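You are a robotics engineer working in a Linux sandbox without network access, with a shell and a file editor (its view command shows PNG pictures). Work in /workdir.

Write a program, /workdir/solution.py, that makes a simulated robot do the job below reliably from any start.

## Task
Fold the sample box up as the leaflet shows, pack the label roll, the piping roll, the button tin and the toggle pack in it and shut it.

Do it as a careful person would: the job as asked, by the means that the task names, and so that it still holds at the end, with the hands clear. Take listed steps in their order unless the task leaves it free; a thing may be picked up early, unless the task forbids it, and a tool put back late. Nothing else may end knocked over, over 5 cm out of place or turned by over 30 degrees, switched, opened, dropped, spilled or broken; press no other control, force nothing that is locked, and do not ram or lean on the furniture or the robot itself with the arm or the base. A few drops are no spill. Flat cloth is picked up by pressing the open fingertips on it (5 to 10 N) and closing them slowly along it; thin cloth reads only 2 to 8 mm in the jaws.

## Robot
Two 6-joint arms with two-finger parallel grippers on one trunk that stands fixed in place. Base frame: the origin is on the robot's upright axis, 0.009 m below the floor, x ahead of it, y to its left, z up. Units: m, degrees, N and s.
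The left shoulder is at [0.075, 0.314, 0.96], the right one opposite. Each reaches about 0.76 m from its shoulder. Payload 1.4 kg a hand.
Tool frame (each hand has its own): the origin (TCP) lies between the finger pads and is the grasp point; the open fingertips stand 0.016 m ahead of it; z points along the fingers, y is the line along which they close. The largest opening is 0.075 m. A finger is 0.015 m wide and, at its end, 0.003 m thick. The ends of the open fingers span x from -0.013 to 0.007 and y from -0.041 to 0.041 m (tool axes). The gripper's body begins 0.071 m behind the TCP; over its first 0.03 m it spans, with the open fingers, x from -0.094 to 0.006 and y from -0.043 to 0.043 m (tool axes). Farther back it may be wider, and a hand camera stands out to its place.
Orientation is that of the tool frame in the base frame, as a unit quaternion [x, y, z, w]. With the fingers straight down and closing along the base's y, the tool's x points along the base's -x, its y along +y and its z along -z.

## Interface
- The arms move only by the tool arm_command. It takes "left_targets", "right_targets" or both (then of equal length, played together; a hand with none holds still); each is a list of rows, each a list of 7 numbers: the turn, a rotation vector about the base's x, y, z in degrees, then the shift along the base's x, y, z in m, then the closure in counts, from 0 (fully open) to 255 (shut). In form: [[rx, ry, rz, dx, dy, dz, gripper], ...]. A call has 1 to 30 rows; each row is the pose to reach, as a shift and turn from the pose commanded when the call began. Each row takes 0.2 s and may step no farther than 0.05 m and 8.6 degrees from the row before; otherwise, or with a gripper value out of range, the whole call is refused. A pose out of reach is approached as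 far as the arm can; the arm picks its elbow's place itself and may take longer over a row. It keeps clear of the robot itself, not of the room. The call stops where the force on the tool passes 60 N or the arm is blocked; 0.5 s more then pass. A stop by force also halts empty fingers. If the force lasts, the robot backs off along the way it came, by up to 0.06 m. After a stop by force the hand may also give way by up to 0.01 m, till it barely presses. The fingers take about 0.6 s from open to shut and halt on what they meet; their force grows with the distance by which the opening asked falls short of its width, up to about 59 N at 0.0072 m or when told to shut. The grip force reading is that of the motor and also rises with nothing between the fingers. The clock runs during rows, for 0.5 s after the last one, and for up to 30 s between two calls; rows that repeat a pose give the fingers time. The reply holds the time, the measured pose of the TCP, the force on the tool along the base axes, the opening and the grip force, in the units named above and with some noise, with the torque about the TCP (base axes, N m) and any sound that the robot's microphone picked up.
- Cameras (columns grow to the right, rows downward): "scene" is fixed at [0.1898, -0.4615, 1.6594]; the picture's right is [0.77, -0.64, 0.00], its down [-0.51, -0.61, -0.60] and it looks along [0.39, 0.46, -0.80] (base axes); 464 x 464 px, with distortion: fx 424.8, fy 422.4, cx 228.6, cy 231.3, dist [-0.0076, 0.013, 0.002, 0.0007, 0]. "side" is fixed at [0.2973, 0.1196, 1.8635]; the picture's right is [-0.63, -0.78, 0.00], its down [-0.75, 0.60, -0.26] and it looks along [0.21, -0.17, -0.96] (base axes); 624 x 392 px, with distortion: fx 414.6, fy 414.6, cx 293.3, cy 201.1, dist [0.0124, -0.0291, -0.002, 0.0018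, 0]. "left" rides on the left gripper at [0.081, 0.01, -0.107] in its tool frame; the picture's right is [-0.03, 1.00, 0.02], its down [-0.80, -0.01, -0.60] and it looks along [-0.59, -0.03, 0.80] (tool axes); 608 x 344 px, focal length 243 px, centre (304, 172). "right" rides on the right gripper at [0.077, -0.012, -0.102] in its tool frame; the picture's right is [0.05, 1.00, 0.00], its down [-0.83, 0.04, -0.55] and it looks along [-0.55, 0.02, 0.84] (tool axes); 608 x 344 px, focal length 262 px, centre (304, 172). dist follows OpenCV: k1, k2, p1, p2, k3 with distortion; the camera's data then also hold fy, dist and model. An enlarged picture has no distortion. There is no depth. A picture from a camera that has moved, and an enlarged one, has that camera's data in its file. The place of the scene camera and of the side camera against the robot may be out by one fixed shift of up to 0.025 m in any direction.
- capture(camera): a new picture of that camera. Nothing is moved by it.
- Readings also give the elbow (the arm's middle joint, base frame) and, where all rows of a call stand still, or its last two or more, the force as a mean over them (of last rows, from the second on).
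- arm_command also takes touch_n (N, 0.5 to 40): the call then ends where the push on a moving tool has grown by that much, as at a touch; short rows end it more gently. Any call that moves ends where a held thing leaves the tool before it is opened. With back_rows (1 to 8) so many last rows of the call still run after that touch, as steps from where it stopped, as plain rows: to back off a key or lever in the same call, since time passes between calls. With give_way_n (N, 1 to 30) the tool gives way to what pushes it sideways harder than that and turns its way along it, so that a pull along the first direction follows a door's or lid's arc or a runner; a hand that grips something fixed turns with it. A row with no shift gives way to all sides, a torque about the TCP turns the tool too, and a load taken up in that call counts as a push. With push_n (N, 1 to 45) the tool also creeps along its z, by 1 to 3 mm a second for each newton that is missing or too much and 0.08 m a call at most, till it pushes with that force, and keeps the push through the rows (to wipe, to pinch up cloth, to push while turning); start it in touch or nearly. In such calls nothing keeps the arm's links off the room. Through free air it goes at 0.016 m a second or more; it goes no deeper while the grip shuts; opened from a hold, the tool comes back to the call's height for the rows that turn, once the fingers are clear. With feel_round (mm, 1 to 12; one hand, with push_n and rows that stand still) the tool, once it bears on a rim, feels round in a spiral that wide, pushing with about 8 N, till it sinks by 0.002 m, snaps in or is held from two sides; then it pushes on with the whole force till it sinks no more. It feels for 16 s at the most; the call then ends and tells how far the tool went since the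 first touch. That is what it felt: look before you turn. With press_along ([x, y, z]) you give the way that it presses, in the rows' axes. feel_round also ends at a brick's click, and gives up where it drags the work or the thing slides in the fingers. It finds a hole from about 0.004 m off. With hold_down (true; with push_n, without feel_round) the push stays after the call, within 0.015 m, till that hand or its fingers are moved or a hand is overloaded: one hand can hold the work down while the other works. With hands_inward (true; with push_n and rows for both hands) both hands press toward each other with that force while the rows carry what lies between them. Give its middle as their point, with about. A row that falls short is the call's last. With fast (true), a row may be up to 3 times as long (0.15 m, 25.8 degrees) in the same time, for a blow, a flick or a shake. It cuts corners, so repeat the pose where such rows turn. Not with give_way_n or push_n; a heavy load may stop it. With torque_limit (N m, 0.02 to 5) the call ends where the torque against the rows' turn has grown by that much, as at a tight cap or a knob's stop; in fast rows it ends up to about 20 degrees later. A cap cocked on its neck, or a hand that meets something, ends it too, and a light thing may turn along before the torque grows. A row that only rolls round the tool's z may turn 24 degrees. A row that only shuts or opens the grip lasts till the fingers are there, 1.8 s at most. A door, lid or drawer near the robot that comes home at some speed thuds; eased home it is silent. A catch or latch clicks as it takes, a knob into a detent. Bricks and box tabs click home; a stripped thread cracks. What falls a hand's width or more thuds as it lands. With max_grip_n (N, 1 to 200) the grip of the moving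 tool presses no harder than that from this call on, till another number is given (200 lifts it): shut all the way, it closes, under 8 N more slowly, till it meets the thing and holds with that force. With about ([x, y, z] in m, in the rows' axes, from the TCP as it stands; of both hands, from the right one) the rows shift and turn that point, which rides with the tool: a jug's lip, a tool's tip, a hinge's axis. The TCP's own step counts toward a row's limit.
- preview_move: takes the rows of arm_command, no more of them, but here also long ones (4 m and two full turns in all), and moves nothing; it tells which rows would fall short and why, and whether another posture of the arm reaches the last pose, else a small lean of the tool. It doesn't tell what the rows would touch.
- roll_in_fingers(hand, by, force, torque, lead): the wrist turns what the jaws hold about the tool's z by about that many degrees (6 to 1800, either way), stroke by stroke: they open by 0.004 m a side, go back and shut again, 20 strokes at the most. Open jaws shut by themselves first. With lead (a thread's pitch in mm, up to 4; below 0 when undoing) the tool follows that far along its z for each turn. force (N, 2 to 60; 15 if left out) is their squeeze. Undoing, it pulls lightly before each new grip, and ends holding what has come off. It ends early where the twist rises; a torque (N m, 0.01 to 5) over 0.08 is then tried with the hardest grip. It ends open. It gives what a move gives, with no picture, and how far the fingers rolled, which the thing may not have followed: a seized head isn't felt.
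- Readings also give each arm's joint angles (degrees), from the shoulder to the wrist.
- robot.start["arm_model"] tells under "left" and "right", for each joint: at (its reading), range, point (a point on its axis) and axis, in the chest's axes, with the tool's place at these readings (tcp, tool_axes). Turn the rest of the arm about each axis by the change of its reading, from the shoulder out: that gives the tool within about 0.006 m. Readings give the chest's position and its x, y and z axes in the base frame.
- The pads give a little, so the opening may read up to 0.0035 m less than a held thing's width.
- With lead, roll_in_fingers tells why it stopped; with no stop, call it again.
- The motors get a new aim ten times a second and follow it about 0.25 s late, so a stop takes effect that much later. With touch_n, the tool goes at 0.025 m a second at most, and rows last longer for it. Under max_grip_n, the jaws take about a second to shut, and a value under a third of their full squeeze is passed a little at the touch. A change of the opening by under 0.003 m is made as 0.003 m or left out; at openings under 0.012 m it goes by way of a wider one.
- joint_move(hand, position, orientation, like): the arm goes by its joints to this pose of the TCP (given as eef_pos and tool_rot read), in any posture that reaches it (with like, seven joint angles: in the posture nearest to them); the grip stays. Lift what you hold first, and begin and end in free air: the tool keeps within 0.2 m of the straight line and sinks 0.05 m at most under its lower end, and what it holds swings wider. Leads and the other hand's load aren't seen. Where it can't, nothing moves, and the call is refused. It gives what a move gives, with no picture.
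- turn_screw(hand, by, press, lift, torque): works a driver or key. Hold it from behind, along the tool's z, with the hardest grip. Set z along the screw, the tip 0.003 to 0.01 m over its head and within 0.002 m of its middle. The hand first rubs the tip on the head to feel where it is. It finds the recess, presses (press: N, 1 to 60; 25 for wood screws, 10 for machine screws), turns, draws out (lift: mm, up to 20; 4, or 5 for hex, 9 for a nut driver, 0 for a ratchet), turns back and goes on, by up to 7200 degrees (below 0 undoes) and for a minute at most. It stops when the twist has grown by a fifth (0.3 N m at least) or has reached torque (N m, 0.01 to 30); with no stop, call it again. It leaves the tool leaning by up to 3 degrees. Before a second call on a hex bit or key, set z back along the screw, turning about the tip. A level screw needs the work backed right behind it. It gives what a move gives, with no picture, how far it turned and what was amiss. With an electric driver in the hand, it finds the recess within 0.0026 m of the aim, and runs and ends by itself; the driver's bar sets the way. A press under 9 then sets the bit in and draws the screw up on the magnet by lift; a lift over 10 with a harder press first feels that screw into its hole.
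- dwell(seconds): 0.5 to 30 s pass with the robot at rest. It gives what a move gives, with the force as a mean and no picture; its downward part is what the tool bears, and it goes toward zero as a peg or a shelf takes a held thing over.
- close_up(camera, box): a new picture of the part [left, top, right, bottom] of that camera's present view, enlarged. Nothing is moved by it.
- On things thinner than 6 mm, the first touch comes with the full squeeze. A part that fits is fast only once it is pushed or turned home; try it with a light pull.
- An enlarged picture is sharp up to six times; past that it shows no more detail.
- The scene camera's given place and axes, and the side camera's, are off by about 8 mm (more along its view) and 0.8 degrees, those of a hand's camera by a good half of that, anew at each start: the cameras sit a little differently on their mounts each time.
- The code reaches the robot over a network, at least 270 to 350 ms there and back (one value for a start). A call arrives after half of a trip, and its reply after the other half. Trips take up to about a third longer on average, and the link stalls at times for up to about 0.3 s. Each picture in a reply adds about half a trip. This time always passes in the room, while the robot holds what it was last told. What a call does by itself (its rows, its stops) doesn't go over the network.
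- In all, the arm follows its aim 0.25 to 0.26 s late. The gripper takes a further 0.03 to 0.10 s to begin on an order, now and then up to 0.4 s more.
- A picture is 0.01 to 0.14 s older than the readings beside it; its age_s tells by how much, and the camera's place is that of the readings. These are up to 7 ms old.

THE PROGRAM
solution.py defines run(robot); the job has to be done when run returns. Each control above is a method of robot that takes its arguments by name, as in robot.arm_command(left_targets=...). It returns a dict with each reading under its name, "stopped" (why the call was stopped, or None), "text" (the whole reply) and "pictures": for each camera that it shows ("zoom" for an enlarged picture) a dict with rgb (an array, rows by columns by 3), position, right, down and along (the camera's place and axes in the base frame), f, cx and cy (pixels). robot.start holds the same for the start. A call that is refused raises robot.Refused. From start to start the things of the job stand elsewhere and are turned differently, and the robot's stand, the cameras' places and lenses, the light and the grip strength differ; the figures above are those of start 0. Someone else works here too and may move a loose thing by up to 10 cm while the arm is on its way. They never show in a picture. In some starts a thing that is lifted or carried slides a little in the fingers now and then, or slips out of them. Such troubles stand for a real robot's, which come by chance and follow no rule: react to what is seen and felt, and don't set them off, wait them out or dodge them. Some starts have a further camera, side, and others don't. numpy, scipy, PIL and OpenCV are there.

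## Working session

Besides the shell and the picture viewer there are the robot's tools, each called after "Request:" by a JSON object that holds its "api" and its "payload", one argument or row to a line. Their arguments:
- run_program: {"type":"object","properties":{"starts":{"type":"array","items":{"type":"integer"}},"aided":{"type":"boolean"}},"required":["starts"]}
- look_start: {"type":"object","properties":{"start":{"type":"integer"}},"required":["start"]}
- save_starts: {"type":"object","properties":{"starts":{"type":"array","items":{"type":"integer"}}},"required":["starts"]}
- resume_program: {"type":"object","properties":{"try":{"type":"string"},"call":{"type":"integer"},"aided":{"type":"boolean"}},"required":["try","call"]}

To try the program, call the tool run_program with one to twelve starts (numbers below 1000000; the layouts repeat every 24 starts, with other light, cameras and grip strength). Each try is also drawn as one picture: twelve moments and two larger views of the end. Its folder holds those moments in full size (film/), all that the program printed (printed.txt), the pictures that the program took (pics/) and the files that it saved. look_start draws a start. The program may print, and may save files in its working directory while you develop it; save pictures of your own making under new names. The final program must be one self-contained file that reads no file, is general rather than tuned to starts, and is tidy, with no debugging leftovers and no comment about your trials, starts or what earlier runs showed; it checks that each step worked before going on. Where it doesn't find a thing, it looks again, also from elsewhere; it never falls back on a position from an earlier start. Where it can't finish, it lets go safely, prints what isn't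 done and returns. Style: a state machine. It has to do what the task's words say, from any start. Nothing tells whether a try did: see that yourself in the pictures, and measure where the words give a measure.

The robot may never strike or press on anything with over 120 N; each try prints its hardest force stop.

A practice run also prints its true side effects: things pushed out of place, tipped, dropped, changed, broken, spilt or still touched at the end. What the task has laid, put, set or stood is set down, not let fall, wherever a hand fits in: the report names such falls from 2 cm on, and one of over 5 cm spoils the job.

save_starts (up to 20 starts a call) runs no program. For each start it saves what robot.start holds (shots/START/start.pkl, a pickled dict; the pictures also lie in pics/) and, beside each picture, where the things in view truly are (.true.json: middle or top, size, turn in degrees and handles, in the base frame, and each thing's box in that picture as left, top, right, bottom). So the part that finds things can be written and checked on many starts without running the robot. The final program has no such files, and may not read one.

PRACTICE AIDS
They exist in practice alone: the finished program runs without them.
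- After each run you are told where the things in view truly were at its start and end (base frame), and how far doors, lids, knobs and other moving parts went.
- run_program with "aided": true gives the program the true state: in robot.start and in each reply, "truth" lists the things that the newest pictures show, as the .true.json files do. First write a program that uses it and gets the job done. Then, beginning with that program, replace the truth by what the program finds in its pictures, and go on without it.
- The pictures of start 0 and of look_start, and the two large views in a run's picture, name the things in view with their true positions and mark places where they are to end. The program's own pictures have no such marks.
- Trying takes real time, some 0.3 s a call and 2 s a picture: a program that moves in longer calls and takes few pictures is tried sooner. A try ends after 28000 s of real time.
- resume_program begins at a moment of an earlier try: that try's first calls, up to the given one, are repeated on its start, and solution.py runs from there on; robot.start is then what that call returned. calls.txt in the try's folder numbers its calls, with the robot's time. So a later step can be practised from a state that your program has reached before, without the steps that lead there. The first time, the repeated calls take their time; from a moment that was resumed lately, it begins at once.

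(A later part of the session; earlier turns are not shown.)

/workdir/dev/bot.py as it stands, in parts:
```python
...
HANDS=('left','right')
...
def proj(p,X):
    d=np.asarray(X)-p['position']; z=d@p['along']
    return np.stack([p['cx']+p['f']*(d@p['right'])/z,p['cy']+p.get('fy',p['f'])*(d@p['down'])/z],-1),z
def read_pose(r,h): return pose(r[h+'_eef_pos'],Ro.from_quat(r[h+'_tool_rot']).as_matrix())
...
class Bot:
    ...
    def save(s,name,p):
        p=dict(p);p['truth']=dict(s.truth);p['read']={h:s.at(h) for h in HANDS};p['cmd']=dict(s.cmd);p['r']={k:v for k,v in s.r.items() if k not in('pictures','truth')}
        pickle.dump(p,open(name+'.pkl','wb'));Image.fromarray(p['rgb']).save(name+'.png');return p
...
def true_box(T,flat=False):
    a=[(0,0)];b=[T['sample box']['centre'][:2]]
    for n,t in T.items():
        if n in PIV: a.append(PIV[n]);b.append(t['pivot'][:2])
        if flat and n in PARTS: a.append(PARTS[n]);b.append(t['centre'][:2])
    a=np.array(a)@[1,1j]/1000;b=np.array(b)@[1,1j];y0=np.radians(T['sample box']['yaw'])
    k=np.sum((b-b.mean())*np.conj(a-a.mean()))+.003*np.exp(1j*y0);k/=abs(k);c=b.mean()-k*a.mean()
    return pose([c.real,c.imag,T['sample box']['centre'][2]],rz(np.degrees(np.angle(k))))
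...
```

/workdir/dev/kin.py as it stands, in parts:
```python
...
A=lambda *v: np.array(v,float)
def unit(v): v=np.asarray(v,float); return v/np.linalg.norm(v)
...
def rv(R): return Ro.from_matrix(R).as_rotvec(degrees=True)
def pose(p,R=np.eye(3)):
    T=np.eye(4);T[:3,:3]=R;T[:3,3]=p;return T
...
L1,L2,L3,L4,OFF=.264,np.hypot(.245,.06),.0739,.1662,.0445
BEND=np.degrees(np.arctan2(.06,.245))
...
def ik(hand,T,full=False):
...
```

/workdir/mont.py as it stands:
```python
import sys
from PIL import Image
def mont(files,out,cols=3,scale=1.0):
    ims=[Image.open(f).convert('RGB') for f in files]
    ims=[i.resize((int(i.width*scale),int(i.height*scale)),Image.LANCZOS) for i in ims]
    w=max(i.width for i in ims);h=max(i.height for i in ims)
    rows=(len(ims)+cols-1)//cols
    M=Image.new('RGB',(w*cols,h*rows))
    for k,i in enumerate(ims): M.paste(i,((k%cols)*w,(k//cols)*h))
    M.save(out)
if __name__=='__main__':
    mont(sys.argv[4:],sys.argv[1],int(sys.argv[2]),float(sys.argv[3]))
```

Request:
{"api": "run_program", "payload": {
  "starts": [2,10],
  "aided": true
}}

```text
start 2: the program ran to its end; ended at 126 s after 61 calls; force stops 0; side effects: none; picture: runs/005_start2/film.png
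truly, at the start (base frame, m): sample box middle [0.395, -0.072, 0.741], turned -75.0 degrees; label roll middle [0.477, 0.178, 0.75]; sample box inside top [0.397, -0.071, 0.742], turned -75.0 degrees; piping roll middle [0.305, 0.258, 0.75]; button tin middle [0.242, -0.261, 0.749], turned 76.0 degrees; toggle pack middle [0.202, -0.356, 0.749], turned -4.0 degrees; sample box right front ear middle [0.33, -0.203, 0.741], turned to -0.0 degrees (shut 90.0, open 0.0); sample box right side middle [0.424, -0.178, 0.741], turned to 0.0 degrees (shut 90.0, open 0.0); sample box wall top middle [0.277, -0.103, 0.741], turned to -0.0 degrees (shut 90.0, open 0.0); sample box inner wall middle [0.252, -0.11, 0.741], turned to 0.0 degrees (shut 90.0, open 0.0); sample box front wall middle [0.303, -0.096, 0.741], turned to -0.0 degrees (shut 90.0, open 0.0); sample box left front ear middle [0.273, 0.01, 0.741], turned to -0.0 degrees (shut 90.0, open 0.0); sample box left side middle [0.367, 0.035, 0.741], turned to 0.0 degrees (shut 90.0, open 0.0); sample box right back ear middle [0.515, -0.153, 0.741], turned to 0.0 degrees (shut 90.0, open 0.0); sample box left back ear middle [0.459, 0.059, 0.741], turned to 0.0 degrees (shut 90.0, open 0.0); sample box back wall middle [0.487, -0.047, 0.741], turned to -0.0 degrees (shut 90.0, open 0.0)
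truly, at the end (base frame, m): sample box middle [0.395, -0.072, 0.741], turned -75.0 degrees; label roll middle [0.477, 0.178, 0.75]; sample box inside top [0.397, -0.071, 0.742], turned -75.0 degrees; piping roll middle [0.305, 0.258, 0.75]; button tin middle [0.242, -0.261, 0.749], turned 76.0 degrees; toggle pack middle [0.202, -0.356, 0.749], turned -4.0 degrees; sample box right front ear middle [0.33, -0.203, 0.741], turned to -0.0 degrees (shut 90.0, open 0.0); leaflet middle [0.595, -0.503, 0.872], turned -102.0 degrees; sample box right side middle [0.424, -0.178, 0.741], turned to 0.0 degrees (shut 90.0, open 0.0); sample box inner wall middle [0.252, -0.11, 0.741], turned to 0.0 degrees (shut 90.0, open 0.0); sample box wall top middle [0.277, -0.103, 0.741], turned to -0.0 degrees (shut 90.0, open 0.0); sample box front wall middle [0.303, -0.096, 0.741], turned to -0.0 degrees (shut 90.0, open 0.0); sample box right back ear middle [0.515, -0.153, 0.741], turned to 0.0 degrees (shut 90.0, open 0.0)
truly, parts that move: sample box right front ear turns from 90 (shut) to 0 (open) degrees: -0 at the start, -0 to -0 on the way, -0 at the end; sample box right side turns from 90 (shut) to 0 (open) degrees: 0 at the start, 0 to 0 on the way, 0 at the end; sample box wall top turns from 90 (shut) to 0 (open) degrees: -0 at the start, -0 to -0 on the way, -0 at the end; sample box inner wall turns from 90 (shut) to 0 (open) degrees: 0 at the start, 0 to 0 on the way, 0 at the end; sample box front wall turns from 90 (shut) to 0 (open) degrees: -0 at the start, -0 to -0 on the way, -0 at the end; sample box left front ear turns from 90 (shut) to 0 (open) degrees: -0 at the start, -0 to -0 on the way, -0 at the end; sample box left side turns from 90 (shut) to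 0 (open) degrees: 0 at the start, 0 to 0 on the way, 0 at the end; sample box right back ear turns from 90 (shut) to 0 (open) degrees: 0 at the start, 0 to 0 on the way, 0 at the end

start 10: the program ran to its end; ended at 123 s after 61 calls; force stops 0; side effects: none; picture: runs/005_start10/film.png
truly, at the start (base frame, m): sample box middle [0.397, 0.045, 0.732], turned -85.0 degrees; label roll middle [0.398, 0.234, 0.74]; sample box inside top [0.398, 0.045, 0.733], turned -85.0 degrees; piping roll middle [0.46, -0.33, 0.74]; button tin middle [0.245, 0.232, 0.74], turned 116.0 degrees; toggle pack middle [0.421, -0.2, 0.74], turned -164.0 degrees; sample box right front ear middle [0.309, -0.073, 0.732], turned to -0.0 degrees (shut 90.0, open 0.0); sample box right side middle [0.406, -0.065, 0.732], turned to 0.0 degrees (shut 90.0, open 0.0); sample box front wall middle [0.302, 0.036, 0.732], turned to -0.0 degrees (shut 90.0, open 0.0); sample box wall top middle [0.275, 0.034, 0.732], turned to -0.0 degrees (shut 90.0, open 0.0); sample box inner wall middle [0.249, 0.032, 0.732], turned to 0.0 degrees (shut 90.0, open 0.0); sample box left front ear middle [0.29, 0.146, 0.732], turned to -0.0 degrees (shut 90.0, open 0.0); sample box left side middle [0.387, 0.155, 0.732], turned to 0.0 degrees (shut 90.0, open 0.0); sample box right back ear middle [0.501, -0.056, 0.732], turned to 0.0 degrees (shut 90.0, open 0.0); sample box back wall middle [0.492, 0.053, 0.732], turned to -0.0 degrees (shut 90.0, open 0.0); sample box left back ear middle [0.481, 0.163, 0.732], turned to 0.0 degrees (shut 90.0, open 0.0)
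truly, at the end (base frame, m): sample box middle [0.397, 0.045, 0.732], turned -85.0 degrees; label roll middle [0.398, 0.234, 0.74]; sample box inside top [0.398, 0.045, 0.733], turned -85.0 degrees; piping roll middle [0.46, -0.33, 0.74]; button tin middle [0.245, 0.232, 0.74], turned 116.0 degrees; toggle pack middle [0.421, -0.2, 0.74], turned -164.0 degrees; sample box left front ear middle [0.29, 0.146, 0.732], turned to -0.0 degrees (shut 90.0, open 0.0); sample box left side middle [0.387, 0.155, 0.732], turned to 0.0 degrees (shut 90.0, open 0.0); sample box left back ear middle [0.481, 0.163, 0.732], turned to 0.0 degrees (shut 90.0, open 0.0); sample box right front ear middle [0.309, -0.073, 0.732], turned to -0.0 degrees (shut 90.0, open 0.0)
truly, parts that move: sample box right front ear turns from 90 (shut) to 0 (open) degrees: -0 at the start, -0 to -0 on the way, -0 at the end; sample box right side turns from 90 (shut) to 0 (open) degrees: 0 at the start, 0 to 0 on the way, 0 at the end; sample box front wall turns from 90 (shut) to 0 (open) degrees: -0 at the start, -0 to -0 on the way, -0 at the end; sample box wall top turns from 90 (shut) to 0 (open) degrees: -0 at the start, -0 to -0 on the way, -0 at the end; sample box inner wall turns from 90 (shut) to 0 (open) degrees: 0 at the start, 0 to 0 on the way, 0 at the end; sample box left front ear turns from 90 (shut) to 0 (open) degrees: -0 at the start, -0 to -0 on the way, -0 at the end; sample box left side turns from 90 (shut) to 0 (open) degrees: 0 at the start, 0 to 0 on the way, 0 at the end; sample box right back ear turns from 90 (shut) to 0 (open) degrees: 0 at the start, 0 to 0 on the way, 0 at the end
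```

```bash
cd /workdir && ls runs && python3 mont.py v/a.png 3 0.9 $(ls runs/005*/0*_left.png | head -6) $(ls runs/006*/0*_right.png | head -6)
```

```text
002_start0
003_start0
004_start2
005_start10
005_start2ls: cannot access 'runs/006*/0*_right.png': No such file or directory
```

View /workdir/v/a.png

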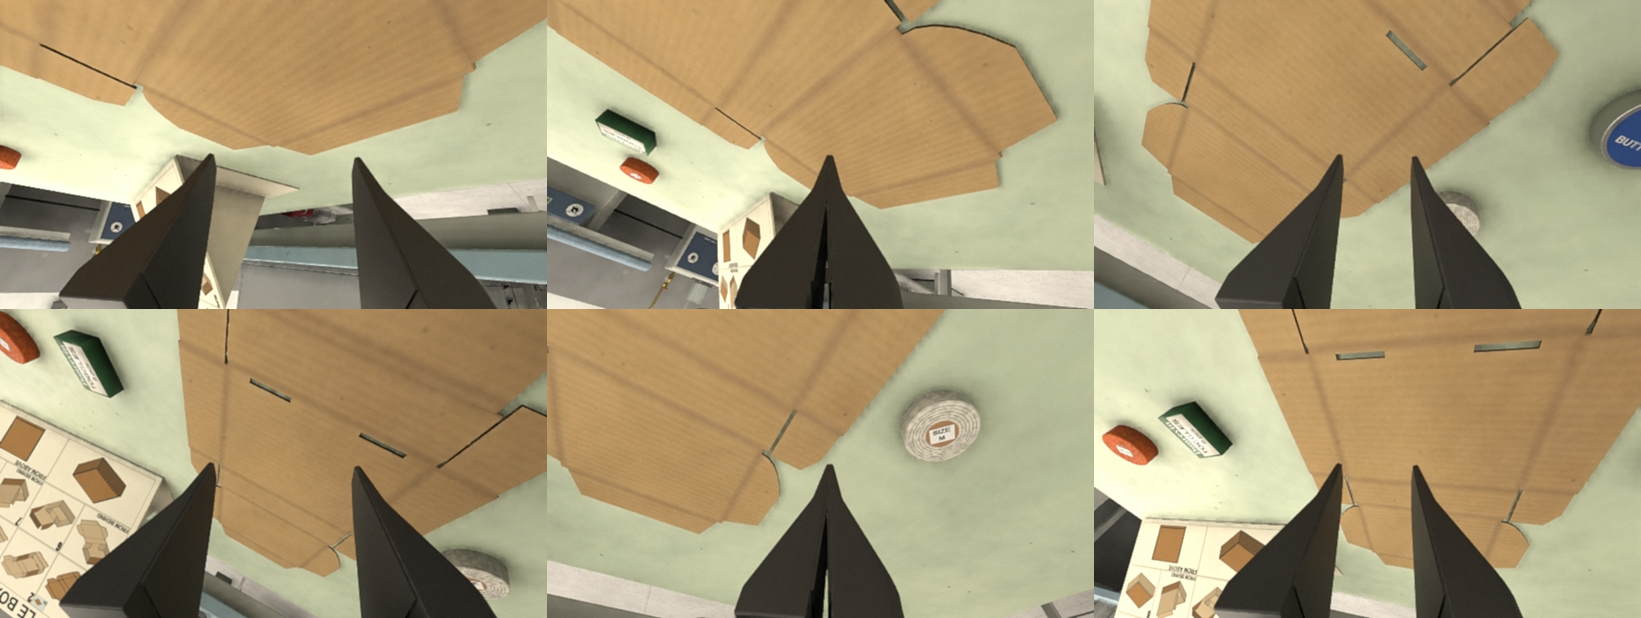

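```bash
cd /workdir && cat > dev/flat.py <<'EOF'
import cv2
from bot import *
from scipy.ndimage import map_coordinates,gaussian_filter1d
HALF=[(0,-169),(30.5,-169),(31.5,-171.5),(64,-171.5),(65,-169),(81.2,-169),(84,-125.2),(84,-118.6),(88.3,-118.6),(88.3,-76),(86.5,-71.7),(86.5,-68.3),(90,-68.3),(90,-126.7),(122,-126.7),(132,-107.4),(132,-68.3),(133.9,-68.3),
(133.9,68.3),(132,68.3),(132,102.5),(122,121.5),(90,121.5),(90,68.3),(86.6,68.3),(86.6,118.3),(83,118.3),(83,125),(91,127.5),(99,133),(107,143),(121,167),(121,229),(83,243),(83,251.5),(77,251.5),(65.5,289.7),(0,289.7)]
SLOT=[(29.3,-67),(29.3,-62.3),(66.3,-62.3),(66.3,-67),(29.3,-67)]
OUT=np.array(HALF+[(-x,y) for x,y in HALF[-2:0:-1]],float)/1000
def samples():
    P=[];N=[];I=[]
    k=0
    for L in (HALF,SLOT):
        for a,b in zip(L[:-1],L[1:]):
            a=np.array(a,float);b=np.array(b,float);l=np.linalg.norm(b-a);k+=1
            if l<7: continue
            if abs(a[0]-b[0])<.1 and 86<a[0]<91: continue
            d=(b-a)/l
            for t in np.linspace(2.5,l-2.5,max(1,int(l/3))):
                for s in(1,-1):
                    p=a+d*t;P.append((s*p[0],p[1],1.5));N.append((s*d[1],-d[0],0));I.append(k)
    return np.array(P)/1000,np.array(N),np.array(I)
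EP,EN,EI=samples()
def cam_pose(p):
    u,_,v=np.linalg.svd(np.c_[p['right'],p['down'],p['along']]);return pose(p['position'],u@v)
def pix(p,Xc):
    x=Xc[...,0]/Xc[...,2];y=Xc[...,1]/Xc[...,2]
    if 'dist' in p:
        k1,k2,p1,p2,k3=p['dist'];r=x*x+y*y;g=1+k1*r+k2*r*r+k3*r**3
        x,y=x*g+2*p1*x*y+p2*(r+2*x*x),y*g+p1*(r+2*y*y)+2*p2*x*y
    return np.stack([p['cx']+p['f']*x,p['cy']+p.get('fy',p['f'])*y],-1)-.5
def tf(T,X): return X@T[:3,:3].T+T[:3,3]
def cardness(rgb):
    f=rgb.astype('f4');c=f[...,0]-f[...,1]
    return c
def finger_mask(rgb):
    f=rgb.astype('f4');m=(f.max(2)<95).astype('u1')
    m=cv2.morphologyEx(m,cv2.MORPH_OPEN,np.ones((4,4),'u1'))
    n,l=cv2.connectedComponents(m);ids=np.unique(l[-3]);m=np.isin(l,ids[ids>0])
    return cv2.dilate(m.astype('u1'),np.ones((9,9),'u1'))>0
def fit_flat(p,M,ranges=(40,30,20,12,8,5,3,3),prior=(.02,.1),mask=None):
    """M: box in camera"""
    c=cardness(p['rgb']);H,W=c.shape;M0=M.copy()
    for rg in ranges:
        X=tf(M,EP);u=pix(p,X);tn=pix(p,tf(M,EP+1e-4*np.cross([0,0,1],EN)))-u;tn/=np.linalg.norm(tn,axis=1)[:,None]
        n=np.c_[tn[:,1],-tn[:,0]];n*=np.sign(((pix(p,tf(M,EP+1e-4*EN))-u)*n).sum(1))[:,None]
        ts=np.arange(-rg-2,rg+2.1,.5);U=u[:,None]+ts[None,:,None]*n[:,None]
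        v=map_coordinates(c,[U[...,1],U[...,0]],order=1,mode='nearest')
        g=-gaussian_filter1d(v,2,axis=1,order=1)*2
        bad=(U[...,0]<2)|(U[...,0]>W-3)|(U[...,1]<2)|(U[...,1]>H-3)
        if mask is not None: bad|=map_coordinates(mask,[U[...,1],U[...,0]],order=0)
        g[bad]=0;g[:,:3]=0;g[:,-3:]=0
        k=np.clip(np.argmax(g*np.exp(-.5*(ts/rg)**2),1),1,len(ts)-2);i=np.arange(len(k))
        a,b,d=g[i,k-1],g[i,k],g[i,k+1];ok=(b>4)&(a>0)&(d>0)&(X[:,2]>.02)
        t=ts[k]+.5*np.clip(.5*(a-d)/np.minimum(a-2*b+d,-1e-6),-1,1);tg=u+t[:,None]*n
        for it in range(4):
            X=tf(M,EP[ok]);u=pix(p,X);r=((tg[ok]-u)*n[ok]).sum(1)
            J=np.stack([((pix(p,X+1e-6*(np.eye(3)[j] if j<3 else np.cross(np.eye(3)[j-3],X)))-u)*n[ok]).sum(1)/1e-6 for j in range(6)],1)
            w=1/(1+(r/(rg/5))**2)**1.5/(rg/5)**2
            D=M@np.linalg.inv(M0);e=np.r_[D[:3,3],np.radians(rv(D[:3,:3]))];L=np.diag(1/np.repeat(prior,3)**2)
            Hs=J.T@(J*w[:,None]);dx=np.linalg.solve(Hs+L,J.T@(w*r)-L@e)
            M=pose(dx[:3],Ro.from_rotvec(dx[3:]).as_matrix())@M
    mmpp=1e-4/np.abs(((pix(p,tf(M,EP+1e-4*EN))-pix(p,tf(M,EP)))*n).sum(1))[ok]
    return M,dict(n=int((abs(r)<1).sum()),N=len(r),rms=np.median(abs(r)),cov=np.linalg.inv(Hs+L),H=Hs,res=r*mmpp*1000,idx=EI[ok],r=r)
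def draw(p,M):
    im=p['rgb'].copy();X=tf(M,EP)
    for u in pix(p,X[X[:,2]>.02]): cv2.circle(im,tuple(np.round(np.clip(u,-99,9999)).astype(int)),1,(255,0,255),-1)
    return im
EOF
cat > /tmp/a.py <<'EOF'
import sys,glob;sys.path.insert(0,'/workdir/dev')
from flat import *
res=[];idx=[];D={}
for run in('005_start2','005_start10'):
  for h in HANDS:
    print(run,h);D[run,h]=[]
    for f in sorted(glob.glob(f'runs/{run}/0*_{h}.pkl')):
        p=pickle.load(open(f,'rb'));B=true_box(p['truth'],True);C=cam_pose(p)
        M,inf=fit_flat(p,np.linalg.inv(C)@B,mask=finger_mask(p['rgb']))
        Ct=B@np.linalg.inv(M);T=p['read'][h];mount=np.linalg.inv(T)@C;Tt=Ct@np.linalg.inv(mount)
        E=np.linalg.inv(T)@Tt
        print(inf['n'],inf['N'],'%.2f'%inf['rms'],'base',(Tt[:3,3]-T[:3,3])*1000,'tool',E[:3,3]*1000,rv(E[:3,:3]),'mnt',mount[:3,3]*1000)
        ok=abs(inf['r'])<2;res+=list(inf['res'][ok]);idx+=list(inf['idx'][ok])
        D[run,h].append(dict(Ct=Ct,C=C,T=T,q=np.delete(p['r'][h+'_joint angles'],2),H=inf['H'],cmd=p['cmd'][h],f=f))
pickle.dump(D,open('/tmp/D.pkl','wb'))
res=np.array(res);idx=np.array(idx)
print({int(k):round(float(np.median(res[idx==k])),2) for k in np.unique(idx)})
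EOF
python3 /tmp/a.py
```

```text
005_start2 left
150 156 0.12 base [ -8.8   5.9 -13.6] tool [16.2 -2.3  5.3] [-2.3  5.5 -2.1] mnt [  86.4   11.6 -106.4]
204 205 0.15 base [11.3  9.7 -8.9] tool [-14.2   4.6   8.8] [-5.2 -2.1 -1.1] mnt [  86.3   11.2 -106.3]
259 259 0.16 base [ 13.    9.6 -12.6] tool [-11.5  11.8  12.2] [-5.2 -1.1 -0.7] mnt [  86.4   11.2 -106.3]
163 182 0.19 base [ 7.1  7.8 -6.3] tool [-8.6  4.5  7.4] [-4.6 -1.  -0.6] mnt [  86.3   11.6 -106.5]
250 264 0.14 base [ 9.  10.6 -8.8] tool [-4.7 13.8  7.7] [-5.   1.  -0.9] mnt [  86.2   11.3 -106.5]
157 177 0.19 base [  4.1   1.1 -12.3] tool [-2.5  6.2 11.2] [-4.8  0.6 -2.1] mnt [  86.3   11.2 -106.4]
318 343 0.15 base [ 13.   11.3 -10.4] tool [ 7.5 13.2 13.1] [-3.4  3.4  0.6] mnt [  86.5   11.3 -106.3]
242 246 0.15 base [14.8 15.2 -9.2] tool [17.4  9.7 11.8] [-1.6  4.6  0.5] mnt [  86.    11.8 -106.5]
269 290 0.13 base [  1.4   1.7 -12.9] tool [7.4 4.7 9.6] [-2.9  4.6 -2.6] mnt [  86.    11.4 -106.8]
193 213 0.17 base [ 5.3  7.9 -9.3] tool [5.5 7.5 9.5] [-2.2  4.2 -0.2] mnt [  86.3   11.5 -106.4]
207 211 0.20 base [ 8.6 11.6 -8.6] tool [ 9.  11.2  8.7] [-3.1  3.9 -0.2] mnt [  86.7   11.3 -106.2]
337 376 0.25 base [ 6.   9.8 -8.7] tool [ 2.2 12.8  6.3] [-4.   3.4 -1.6] mnt [  86.3   11.6 -106.5]
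169 172 0.13 base [ -3.7  17.1 -11.3] tool [18.1 -9.6  3.7] [ 1.6  5.3 -2.5] mnt [  85.9   11.3 -106.5]
168 168 0.15 base [ -2.8   8.9 -12. ] tool [11.1 -6.9  7.6] [ 1.6  5.5 -0.8] mnt [  86.2   11.6 -106.6]
005_start2 right
244 244 0.15 base [-4.9 -4.7  5.3] tool [ 5.4 -2.5 -6.3] [-0.1  0.3  0.1] mnt [  80.5   -9.4 -104.7]
165 172 0.16 base [ -0.7 -10.2   0.9] tool [ 8.7  3.9 -3.8] [ 0.5 -0.3  1.1] mnt [  80.1   -9.7 -104.5]
179 194 0.16 base [-1.6 -5.8  5.3] tool [ 5.6  1.1 -5.5] [0.  0.5 0.6] mnt [  80.4   -9.5 -104.9]
124 124 0.14 base [-3.9 -7.8  5.1] tool [ 4.6 -4.2 -8. ] [0.4 0.6 0.2] mnt [  80.5   -9.3 -104.3]
186 186 0.11 base [-8.4 -2.3  2.5] tool [ 4.6 -4.3 -6.5] [ 0.7  0.4 -0. ] mnt [  80.4   -9.1 -104.6]
290 291 0.11 base [-3.8 -5.4  5.5] tool [ 3.6 -0.9 -7.8] [-0.   0.3  0.3] mnt [  80.6   -9.4 -104.5]
165 184 0.19 base [-6.1 -4.5  3.3] tool [ 6.2 -1.4 -5.2] [0.8 0.5 0.4] mnt [  80.4   -9.1 -104.7]
187 194 0.16 base [ 0.5 -7.7  1.3] tool [ 6.2 -3.1 -3.7] [0.6 0.4 0.7] mnt [  80.3   -9.1 -104.4]
158 170 0.15 base [-5.6 -3.8  6.4] tool [ 4.2 -3.1 -7.7] [0.1 0.2 0.1] mnt [  80.6   -9.3 -104.7]
168 178 0.14 base [ 1.1 -9.4  2. ] tool [ 8.9  3.1 -1.9] [ 0.3 -0.5  0.8] mnt [  80.2   -9.8 -104.4]
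213 217 0.14 base [-7.7 -2.8  2.8] tool [ 4.4 -3.8 -6.4] [ 1.   0.1 -0.2] mnt [  80.3   -9.3 -104.5]
129 133 0.15 base [ 2.5 -9.2  1.5] tool [ 8.9  2.4 -2.9] [ 0.1 -0.2  0.6] mnt [  80.4   -9.3 -104.5]
150 159 0.15 base [-7.2 -0.  13.8] tool [  7.2   2.6 -13.6] [2.  0.2 1.2] mnt [  80.5   -9.4 -104.4]
207 207 0.16 base [-6.1 -4.5  2.9] tool [ 4.8 -3.6 -5.5] [ 0.8  0.4 -0. ] mnt [  80.4   -9.2 -104.7]
005_start10 left
155 166 0.10 base [-1.5 -6.9 -7. ] tool [ 1.3 -6.2  7.7] [-0.   1.1 -1.4] mnt [  81.8   11.1 -103.1]
209 233 0.11 base [-1.6 -7.2 -5.8] tool [-1.  -5.   7.8] [ 0.9  0.8 -1.1] mnt [  81.7   11.  -103.2]
231 255 0.18 base [10.1 -1.1 -6.3] tool [-6.4 -6.6  7.7] [-0.6  0.5 -1.1] mnt [  81.9   10.6 -103.2]
291 295 0.13 base [ 8.9 -4.2 -5.5] tool [-4.8 -4.3  9.3] [-0.6  0.6 -0.9] mnt [  81.7   11.  -103.2]
184 190 0.12 base [ 7.4 -1.9 -6.4] tool [-4.  -6.1  6.8] [-0.2  0.9 -1.1] mnt [  81.7   11.1 -103.3]
268 277 0.18 base [ 4.7 -5.5 -7.3] tool [-3.  -3.9  9. ] [-0.4  0.9 -0.9] mnt [  81.6   11.  -103.5]
169 186 0.12 base [ 6.8 -4.1 -4.4] tool [-3.4 -3.5  7.7] [ 0.   0.6 -1. ] mnt [  81.9   11.1 -103.3]
377 394 0.14 base [  4.8  -4.1 -10.7] tool [-0.5 -4.  11.8] [ 0.7  0.7 -0.7] mnt [  81.4   10.9 -103.5]
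385 390 0.22 base [  1.7  -1.2 -12.2] tool [ 1.1 -4.6 11.5] [ 0.7  0.6 -0.8] mnt [  81.5   11.  -103.5]
243 255 0.13 base [ 1.8 -7.9 -4.6] tool [-1.6 -4.3  8.1] [ 0.5  0.9 -1.1] mnt [  81.8   10.8 -103.5]
235 245 0.18 base [ 8.7 -1.7 -9.4] tool [-6.  -5.2 10.2] [-0.7  0.7 -1.1] mnt [  81.7   10.9 -103.6]
149 149 0.15 base [ -4.5   0.3 -11.5] tool [ 2.1 -3.9 11.5] [ 0.5  0.5 -1.3] mnt [  81.9   11.1 -103.3]
143 148 0.11 base [-3.9 -4.2 -9.4] tool [-1.2 -3.6 10.4] [ 0.5  0.  -1.1] mnt [  81.8   11.2 -103.1]
200 212 0.17 base [  2.2  -6.3 -10. ] tool [-1.3 -6.3 10.2] [ 1.   1.  -0.5] mnt [  81.9   10.9 -103.3]
005_start10 right
195 213 0.16 base [ -2.2 -10.3   3.8] tool [-1.3 -9.6 -5.6] [-0.   0.7 -1. ] mnt [  85.2   -2.6 -103.8]
288 335 0.23 base [ 6.  -2.6  3.2] tool [ 1.5 -6.8 -2. ] [-0.8 -0.2 -0.7] mnt [  85.1   -2.9 -104. ]
306 338 0.24 base [ 5.3 -9.   3.2] tool [ 1.3 -9.6 -5.1] [-0.5  0.4 -1.1] mnt [  84.5   -2.8 -103.5]
182 190 0.16 base [ 5.6 -6.2  2.7] tool [ 3.3 -7.9 -1.9] [-0.9 -0.2 -0.8] mnt [  85.1   -2.5 -104. ]
325 341 0.24 base [ 2.1 -4.6  3.6] tool [ 3.9 -3.1 -3.8] [-0.8 -0.4 -0.6] mnt [  85.    -2.6 -103.6]
199 210 0.21 base [-3.  -9.4  3.7] tool [-2.3 -9.2 -4.5] [ 0.7  1.  -1. ] mnt [  85.    -3.  -103.7]
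154 165 0.17 base [-2.9 -9.9  1.2] tool [-1.3 -9.  -5. ] [ 0.9  0.8 -0.8] mnt [  84.7   -2.3 -103.9]
278 290 0.18 base [ 2.8 -5.4  4.4] tool [ 3.  -6.6 -2. ] [-1.   0.3 -1.1] mnt [  84.8   -3.  -103.5]
115 136 0.21 base [ 2.7 -4.7  3.1] tool [ 5.3 -1.3 -3.2] [-0.1 -0.3 -0.4] mnt [  84.5   -2.9 -104.2]
149 166 0.18 base [  1.8 -10.7   1.8] tool [ 0.8 -8.7 -6.7] [ 0.1  0.6 -0.6] mnt [  84.9   -2.8 -103.8]
220 230 0.13 base [-3.  -9.6  2.2] tool [ 1.3 -9.7 -3.2] [ 0.2  1.1 -1.4] mnt [  85.    -2.7 -104. ]
368 393 0.18 base [ 4.2 -5.4  2.6] tool [ 1. -6. -4.] [-0.6  0.  -0.8] mnt [  85.1   -2.6 -103.9]
137 147 0.11 base [ 6.8 -7.3  1.1] tool [ 4.6 -7.9 -4.1] [-0.4 -0.9 -0.6] mnt [  85.    -2.5 -103.6]
143 144 0.14 base [ 3.1 -4.1  3.2] tool [ 5.6 -1.  -2.2] [ 0.4  0.3 -0.1] mnt [  85.2   -2.8 -103.7]
{1: -0.05, 3: 0.34, 5: -0.13, 6: 0.0, 14: 0.21, 15: 0.04, 16: 0.01, 18: -0.05, 20: -0.15, 21: 0.05, 22: 0.83, 28: 0.85, 29: 0.39, 30: 0.39, 31: 0.5, 32: -0.01, 33: 0.46, 34: -0.47, 36: -0.07, 37: -0.06, 39: 0.09, 41: 0.22}
```

```bash
cd /workdir && cat >> dev/kin.py <<'EOF'
def _ry(a): c,s=np.cos(a),np.sin(a);return np.array([[c,0,s],[0,1,0],[-s,0,c]])
def _rz(a): c,s=np.cos(a),np.sin(a);return np.array([[c,-s,0],[s,c,0],[0,0,1]])
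def _rx(a): c,s=np.cos(a),np.sin(a);return np.array([[1,0,0],[0,c,-s],[0,s,c]])
def fk(hand,q,full=False):
    s=1 if hand=='left' else -1;q=np.radians(q)
    B=A(.06,.3*s,.96);R1=_rz(-s*q[0]);S=B+.02*R1[:,0]
    E=S+L1*(R1@_ry(q[1]))[:,2];P=E+L2*(R1@_ry(q[1]+q[2]-np.radians(BEND)))[:,2]
    R4=R1@_ry(q[1]+q[2]+q[3]);W=P+L3*R4[:,2]
    R=R4@_rx(-s*(q[4]-np.pi/2))@_rz(-s*q[5])
    T=pose(W+L4*R[:,2]+OFF*R[:,0],R)
    if full: return T,np.array([B,S,E,P,W,W]),np.array([[0,0,-s],R1[:,1],R1[:,1],R1[:,1],-s*R4[:,0],-s*R[:,2]])
    return T
def gravity(hand,q):
    T,p,a=fk(hand,q,True);g=A(0,0,-9.81)
    m=[(1,1.4,(p[1]+p[2])/2),(2,1.0,(p[2]+p[3])/2),(3,.45,p[4]),(4,.4,p[4]),(5,.6,p[4]+.075*T[:3,2]+.003*T[:3,0])]
    return np.array([sum(np.cross(c-p[j],w*g)@a[j] for k,w,c in m if k>=j) for j in range(6)])
EOF
cat > /tmp/b.py <<'EOF'
import sys,glob;sys.path.insert(0,'/workdir/dev')
from flat import *
from scipy.optimize import least_squares
D=pickle.load(open('/tmp/D.pkl','rb'))
def se(x): return pose(x[:3]/1000,Ro.from_rotvec(x[3:],degrees=True).as_matrix())
np.set_printoptions(precision=2)
for (run,h),L in D.items():
    print(run,h,np.abs(fk(h,ik(h,L[0]['T']))-L[0]['T']).max())
    for d in L: d['q']=ik(h,d['T']);d['g']=gravity(h,d['q']);d['lag']=ik(h,d['cmd'])-d['q']
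    for a,b in zip([L[0]]+L,L): b['dq']=b['q']-a['q']
    for name,use in(('off',[]),('off+comp',[0]),('off+backl',[1]),('off+base',[2]),('comp+backl',[0,1]),('comp+backl+dir',[0,1,3]),('comp+backl+scale',[0,1,4]),('all',[0,1,2,3])):
        def pred(x,d):
            P=np.zeros((5,6));P[use]=x[12:].reshape(-1,6)
            return se(P[2])@fk(h,d['q']+x[:6]+P[0]*d['g']+P[1]*np.tanh(d['g']/.03)+P[3]*np.sign(d['dq'])+P[4]*(d['q']-L[0]['q'])/100)@np.linalg.inv(d['T'])@d['C']@se(x[6:12])
        def err(x):
            o=[]
            for d in L:
                m=np.linalg.inv(d['C'])@d['T'];E=np.linalg.inv(pred(x,d)@m)@d['Ct']@m;o.append(np.r_[E[:3,3]*1000,rv(E[:3,:3])*2])
            return np.array(o)
        r=least_squares(lambda x:np.r_[err(x).ravel(),x*.05],np.zeros(12+6*len(use)),loss='soft_l1')
        e=err(r.x);print('  %-18s'%name,'med mm %.2f deg %.2f'%(np.median(np.linalg.norm(e[:,:3],axis=1)),np.median(np.linalg.norm(e[:,3:],axis=1))/2),*(r.x.reshape(-1,6) if name in('comp+backl+dir',) else []))
EOF
python3 /tmp/b.py
```

```text
005_start2 left 3.3306690738754696e-16
  off                med mm 5.04 deg 0.45
  off+comp           med mm 3.75 deg 0.46
  off+backl          med mm 5.20 deg 0.43
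  off+base           med mm 1.93 deg 0.46
  comp+backl         med mm 3.67 deg 0.60
  comp+backl+dir     med mm 2.62 deg 0.63 [-0.49  0.24 -0.9  -1.65  3.19  2.11] [ -0.99 -11.14  15.38  -0.25  -0.98   1.1 ] [-0.    0.04 -0.47  3.34 -2.73 -0.03] [ 0.    0.24 -0.9   7.47  0.38  0.45] [-0.2   0.14  0.17 -0.   -0.26 -0.02]
  comp+backl+scale   med mm 2.38 deg 0.52
  all                med mm 1.19 deg 0.43
005_start2 right 3.3306690738754696e-16
  off                med mm 2.63 deg 0.52
  off+comp           med mm 2.45 deg 0.56
  off+backl          med mm 2.56 deg 0.48
  off+base           med mm 1.63 deg 0.60
  comp+backl         med mm 2.22 deg 0.54
  comp+backl+dir     med mm 2.22 deg 0.62 [-0.46 -0.42  1.28  0.35 -0.61  0.47] [ 0.22 -0.24 -7.07 -0.29 -0.44 -0.91] [ 0.    0.1  -0.58  0.02 -4.02 -0.17] [ 0.   -0.42  1.31  0.35  0.4   1.34] [-0.13 -0.19 -0.18 -0.08 -0.25 -0.01]
  comp+backl+scale   med mm 1.92 deg 0.55
  all                med mm 1.31 deg 0.50
005_start10 left 2.220446049250313e-16
  off                med mm 2.16 deg 0.44
  off+comp           med mm 1.41 deg 0.44
  off+backl          med mm 2.03 deg 0.38
  off+base           med mm 1.62 deg 0.36
  comp+backl         med mm 1.27 deg 0.37
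  comp+backl+dir     med mm 1.45 deg 0.31 [-0.72 -0.22  0.15  0.99 -0.53  2.78] [-1.14 -4.32 11.42  0.1  -1.49  1.96] [-0.    0.05 -0.21  0.95 -3.04  0.04] [-0.   -0.22  0.15  0.1   0.44  0.44] [-0.09  0.    0.02 -0.04 -0.11 -0.01]
  comp+backl+scale   med mm 1.42 deg 0.31
  all                med mm 1.00 deg 0.25
005_start10 right 5.551115123125783e-16
  off                med mm 1.51 deg 0.40
  off+comp           med mm 1.22 deg 0.38
  off+backl          med mm 1.50 deg 0.44
  off+base           med mm 1.27 deg 0.46
  comp+backl         med mm 1.17 deg 0.40
  comp+backl+dir     med mm 0.98 deg 0.37 [-0.69  0.33 -0.53  0.09 -1.01 -2.41] [-1.22  3.22 -3.91 -0.04 -0.94  0.46] [ 0.   -0.06  0.29 -0.01 -1.6  -0.03] [-0.    0.33 -0.53  0.17  0.17  0.21] [-0.09 -0.03 -0.18 -0.16 -0.09 -0.17]
  comp+backl+scale   med mm 1.09 deg 0.45
  all                med mm 1.02 deg 0.45
```

```bash
cd /workdir && cat >> dev/flat.py <<'EOF'
def find_tips(p,mount,gap):
    """pixels of both fingertips; mount: camera in tool"""
    M=np.linalg.inv(mount);g=p['rgb'].astype('f4').max(2);out=[]
    for s in(-1,1):
        P=A(.006,s*(gap/2+.0013),.016)
        xs=np.arange(-.016,.016,1e-4);zs=np.arange(-.04,.035,2e-4)
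        X=P+zs[:,None,None]*A(0,0,1)+xs[None,:,None]*A(0,1,0)
        U=pix(p,tf(M,X)).astype('f4');im=cv2.remap(g,U[...,0],U[...,1],cv2.INTER_CUBIC)
        lo,hi=np.percentile(im[:20],8),np.median(im[-150:])
        for it in range(2):
            m=cv2.morphologyEx((im<(lo+hi)/2).astype('u1'),cv2.MORPH_OPEN,cv2.getStructuringElement(cv2.MORPH_ELLIPSE,(11,11)))
            n,l,st,_=cv2.connectedComponentsWithStats(m);ids=[i for i in np.unique(l[0]) if i]
            if not ids: return None
            m=l==max(ids,key=lambda i:st[i,4]);top=np.nonzero(m.any(1))[0].max()
            if top<60 or top>len(zs)-20: return None
            c=np.nonzero(m[top-25:top-8])[1].mean();w=m[top-25:top-8].sum()/17
            lo=np.median(im[top-55:top-25][m[top-55:top-25]]);a=im[top-20:top+18,max(0,int(c)-35):int(c)+35];hi=np.percentile(a,65)
        if not 15<w<42: return None
        out.append(pix(p,tf(M,P+A(0,xs[0]+c*1e-4,zs[top]))))
    return np.array(out)
def mount_shift(p,mount,gap,tips,half=.0013):
    Am=[];bm=[]
    for s,u in zip((-1,1),tips):
        d=unit(mount[:3,:3]@A((u[0]+.5-p['cx'])/p['f'],(u[1]+.5-p['cy'])/p['f'],1));Q=np.eye(3)-np.outer(d,d)
        Am.append(Q);bm.append(Q@(A(.006,s*(gap/2+half),.016)-mount[:3,3]))
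    x=np.linalg.lstsq(np.vstack(Am),np.hstack(bm),rcond=None)[0]
    return x,(Am[0]@x-bm[0])
EOF
cat > /tmp/c.py <<'EOF'
import sys,glob;sys.path.insert(0,'/workdir/dev')
from flat import *
for run in('005_start2','005_start10'):
  for h in HANDS:
    print(run,h)
    for f in sorted(glob.glob(f'runs/{run}/0*_{h}.pkl'))[:9]:
        p=pickle.load(open(f,'rb'));gap=p['r'][h+'_finger_gap']
        if gap<.01: continue
        mount=np.linalg.inv(p['read'][h])@cam_pose(p);t=find_tips(p,mount,gap)
        if t is None: print('none');continue
        x,e=mount_shift(p,mount,gap,t);print(gap,t.ravel(),x*1000,e*1000)
X=[]
for i in range(12):
    S=pickle.load(open(f'shots/{i}/start.pkl','rb'))
    for h in HANDS:
        p=S['pictures'][h];mount=np.linalg.inv(read_pose(S,h))@cam_pose(p);t=find_tips(p,mount,.075)
        if t is not None: X.append(mount[:3,:3].T@mount_shift(p,mount,.075,t)[0]*1000)
print(np.array(X).T,np.mean(X,0),np.std(X,0))
EOF
python3 /tmp/c.py
```

```text
005_start2 left
none
0.0372 [269.5 141.  350.2 137.7] [-1.  -3.8  4.7] [0. 0. 0.]
none
0.0372 [269.5 141.  350.1 137.7] [-0.7 -3.8  4.7] [0. 0. 0.]
none
0.0372 [269.5 140.9 350.1 137.6] [-0.6 -3.8  5.2] [0. 0. 0.]
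005_start2 right
none
0.0369 [281.4 147.  359.9 152.6] [ 2.5 -0.7 -4.2] [0.1 0.  0.1]
none
0.0369 [281.5 147.  359.9 152.7] [ 2.  -0.7 -4.9] [0.1 0.  0.1]
none
0.0376 [280.6 146.7 360.7 152.7] [ 1.6 -0.6 -4.4] [0.1 0.  0.1]
005_start10 left
none
0.0371 [273.  171.4 356.1 173.3] [-3.2 -7.   9.4] [0. 0. 0.]
none
0.0378 [272.3 171.3 357.  173.3] [-3.  -7.2  9.9] [0. 0. 0.]
none
0.0371 [273.  171.3 356.1 173.5] [-3.  -7.2  9.6] [0.1 0.  0.1]
005_start10 right
none
0.0371 [257.8 133.8 331.8 141. ] [-1.  -4.6 -4.3] [0.2 0.  0.1]
none
0.0371 [258.9 132.5 331.7 141. ] [-0.5 -5.3 -6. ] [0.4 0.  0.3]
none
0.0371 [257.9 133.8 331.6 140.9] [-0.8 -5.  -4.4] [0.1 0.  0.1]
[[ -4.6  -1.4]
 [ -2.9  -6.4]
 [ -8.1 -16.5]] [ -3.   -4.7 -12.3] [1.6 1.8 4.2]
```

```bash
cd /workdir && cat > /tmp/d.py <<'EOF'
import sys,glob;sys.path.insert(0,'/workdir/dev')
from flat import *
ims=[]
for run in('005_start2','005_start10'):
  for h in HANDS:
    for f in sorted(glob.glob(f'runs/{run}/0*_{h}.pkl'))[3:4]:
        p=pickle.load(open(f,'rb'));gap=p['r'][h+'_finger_gap']
        mount=np.linalg.inv(p['read'][h])@cam_pose(p);M=np.linalg.inv(mount)
        xs=np.arange(-.07,.07,2e-4);zs=np.arange(-.05,.035,2e-4)
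        X=A(.006,0,.016)+zs[:,None,None]*A(0,0,1)+xs[None,:,None]*A(0,1,0)
        U=pix(p,tf(M,X)).astype('f4');im=cv2.remap(p['rgb'],U[...,0],U[...,1],cv2.INTER_CUBIC)
        for s in(-1,1): cv2.circle(im,(int(350+s*gap/4e-4),250),3,(255,0,0),-1)
        ims.append(im)
Image.fromarray(np.vstack([np.hstack(ims[:2]),np.hstack(ims[2:])])).save('v/a.png')
EOF
python3 /tmp/d.py
```

```text
(no output)
```

View /workdir/v/a.png

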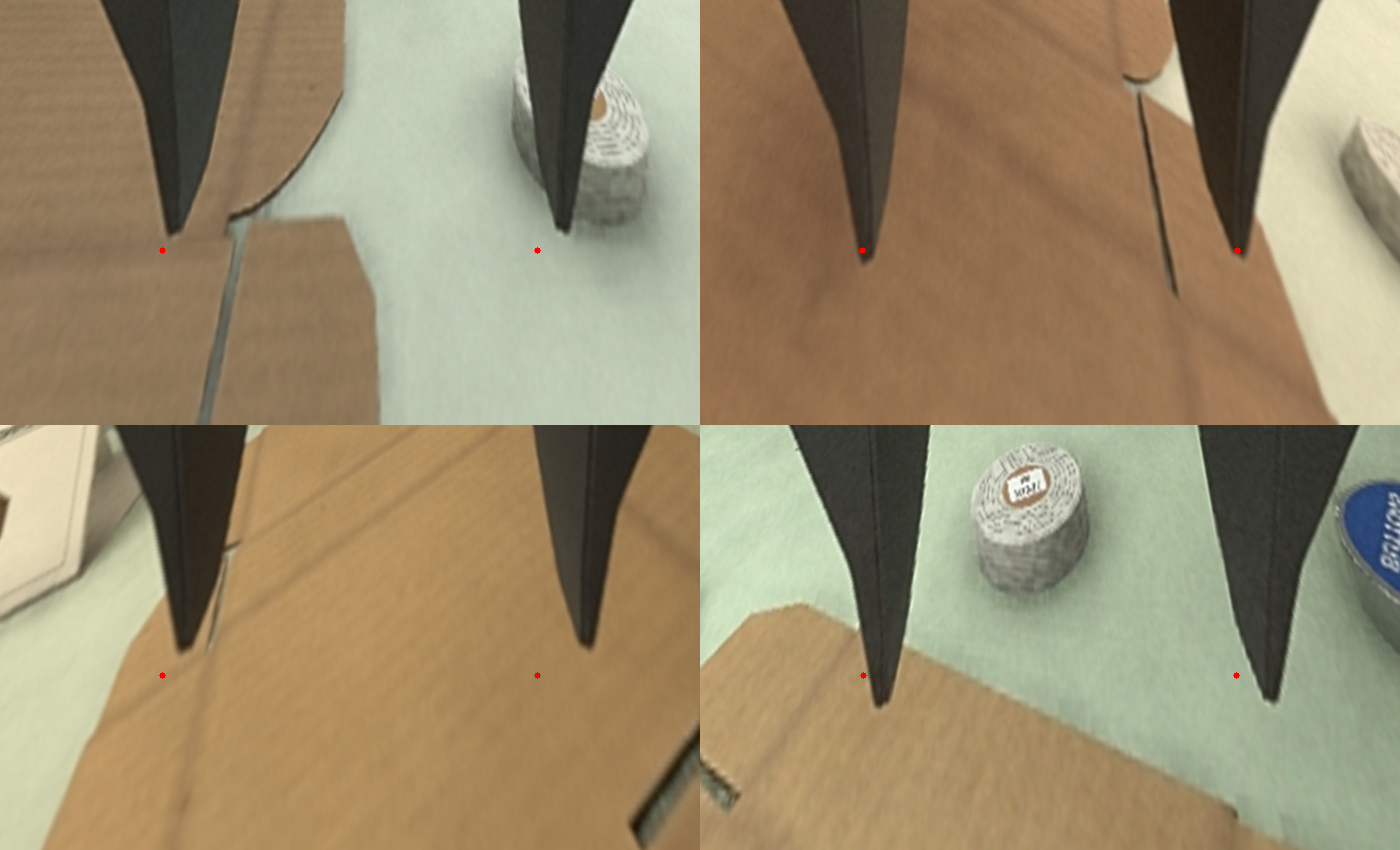

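```bash
cd /workdir && python3 - <<'EOF'
s=open('dev/flat.py').read()
s=s.replace("""        if not 15<w<42: return None
        out.append(pix(p,tf(M,P+A(0,xs[0]+c*1e-4,zs[top]))))
""","""        if not 15<w<62: return None
        rows=np.arange(top-110,top-20);gr=s*gaussian_filter1d(im,5,axis=1,order=1);e=[]
        for r in rows:
            k=np.nonzero(m[r])[0][-1 if s>0 else 0];a=max(0,k-10);e.append(a+np.argmax(gr[r,a:k+11]))
        e=np.array(e);k=np.ones(len(e),bool)
        for it in range(3): co=np.polyfit(rows[k]-(top-65),e[k],1);k=abs(np.polyval(co,rows-(top-65))-e)<6-1.5*it
        if k.mean()<.7: return None
        out.append(pix(p,tf(M,P+A(0,xs[0]+co[1]*1e-4-s*.003,zs[top]))))
""")
open('dev/flat.py','w').write(s)
EOF
python3 /tmp/c.py
```

```text
005_start2 left
0.0749 [231.7 142.4 389.8 135.8] [-1.4 -3.9  5.7] [-0.  0. -0.]
0.0372 [268.2 141.  350.9 137.7] [-3.  -3.8  7.7] [0. 0. 0.]
none
0.0372 [268.1 141.  351.  137.7] [-2.9 -3.9  8. ] [0. 0. 0.]
0.0749 [231.6 142.5 389.8 135.9] [-1.8 -3.8  5.6] [0. 0. 0.]
0.0372 [242.  142.1 350.9 137.6] [-21.7  -0.8  36.4] [0. 0. 0.]
005_start2 right
0.0749 [243.4 144.  398.  155.3] [ 1.6 -0.9 -4.1] [0.2 0.  0.1]
0.0369 [280.6 146.9 361.1 152.7] [ 0.6 -0.6 -1.1] [0.1 0.  0.1]
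0.0749 [243.2 144.  398.1 155.4] [ 1.5 -0.8 -4.3] [0.3 0.  0.2]
0.0369 [280.8 146.9 361.  152.8] [ 0.3 -0.6 -2.2] [0.1 0.  0.1]
0.0749 [243.5 144.1 398.  155.3] [ 1.7 -1.  -4.2] [0.2 0.  0.1]
0.0376 [279.9 146.7 361.9 152.8] [-0.1 -0.5 -1.5] [0.1 0.  0.1]
005_start10 left
none
0.0371 [271.4 171.4 357.2 173.3] [-5.4 -7.  12.7] [0. 0. 0.]
0.0749 [233.  170.5 398.  174.4] [-4.  -7.3 11.2] [0.1 0.  0.1]
0.0378 [270.8 171.3 358.  173.3] [-5.  -7.1 12.9] [0. 0. 0.]
0.0749 [233.1 170.4 397.8 174.1] [-4.3 -7.  11. ] [0.1 0.  0.1]
0.0371 [271.6 171.3 357.2 173.5] [-5.1 -7.2 12.7] [0.1 0.  0.1]
005_start10 right
0.0749 [220.7 130.5 366.5 144.3] [-2.2 -5.1 -2.9] [0.2 0.  0.1]
0.0371 [256.9 133.8 332.9 141.1] [-2.9 -4.5 -1.3] [0.2 0.  0.1]
0.0745 [220.9 130.4 366.3 144.4] [-2.2 -5.1 -2.5] [0.2 0.  0.1]
0.0371 [257.8 132.4 332.7 141.1] [-2.7 -5.1 -2.5] [0.4 0.  0.3]
0.0749 [220.7 130.5 366.5 144.3] [-1.7 -5.2 -2.8] [0.2 0.  0.1]
0.0371 [257.1 133.7 332.7 141. ] [-2.8 -4.9 -1.2] [0.1 0.  0.1]
[[  4.8  -2.7   2.2  -3.5  -1.1  -0.4  -4.8  -4.4  -3.4  -1.7   4.8  -1.2  -2.1  -4.5  -1.6  -1.9  -8.   -6.3  -5.   -2.4   2.4]
 [ -4.7   3.2   0.5  -2.4   1.1   1.7   0.4  -3.   -2.   -6.8   2.5  -2.9  -7.3   0.6   0.7  -0.3   2.7  -2.8   2.8   0.1  -1.7]
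 [  1.6   4.1   5.1   5.5  -4.6  -0.2  15.6  -5.6   5.2 -13.7  10.2   1.8  -0.4  -1.2   3.6   5.7   1.6  12.   -2.    0.9   2.2]] [-1.9 -0.8  2.2] [3.2 2.9 6.1]
```

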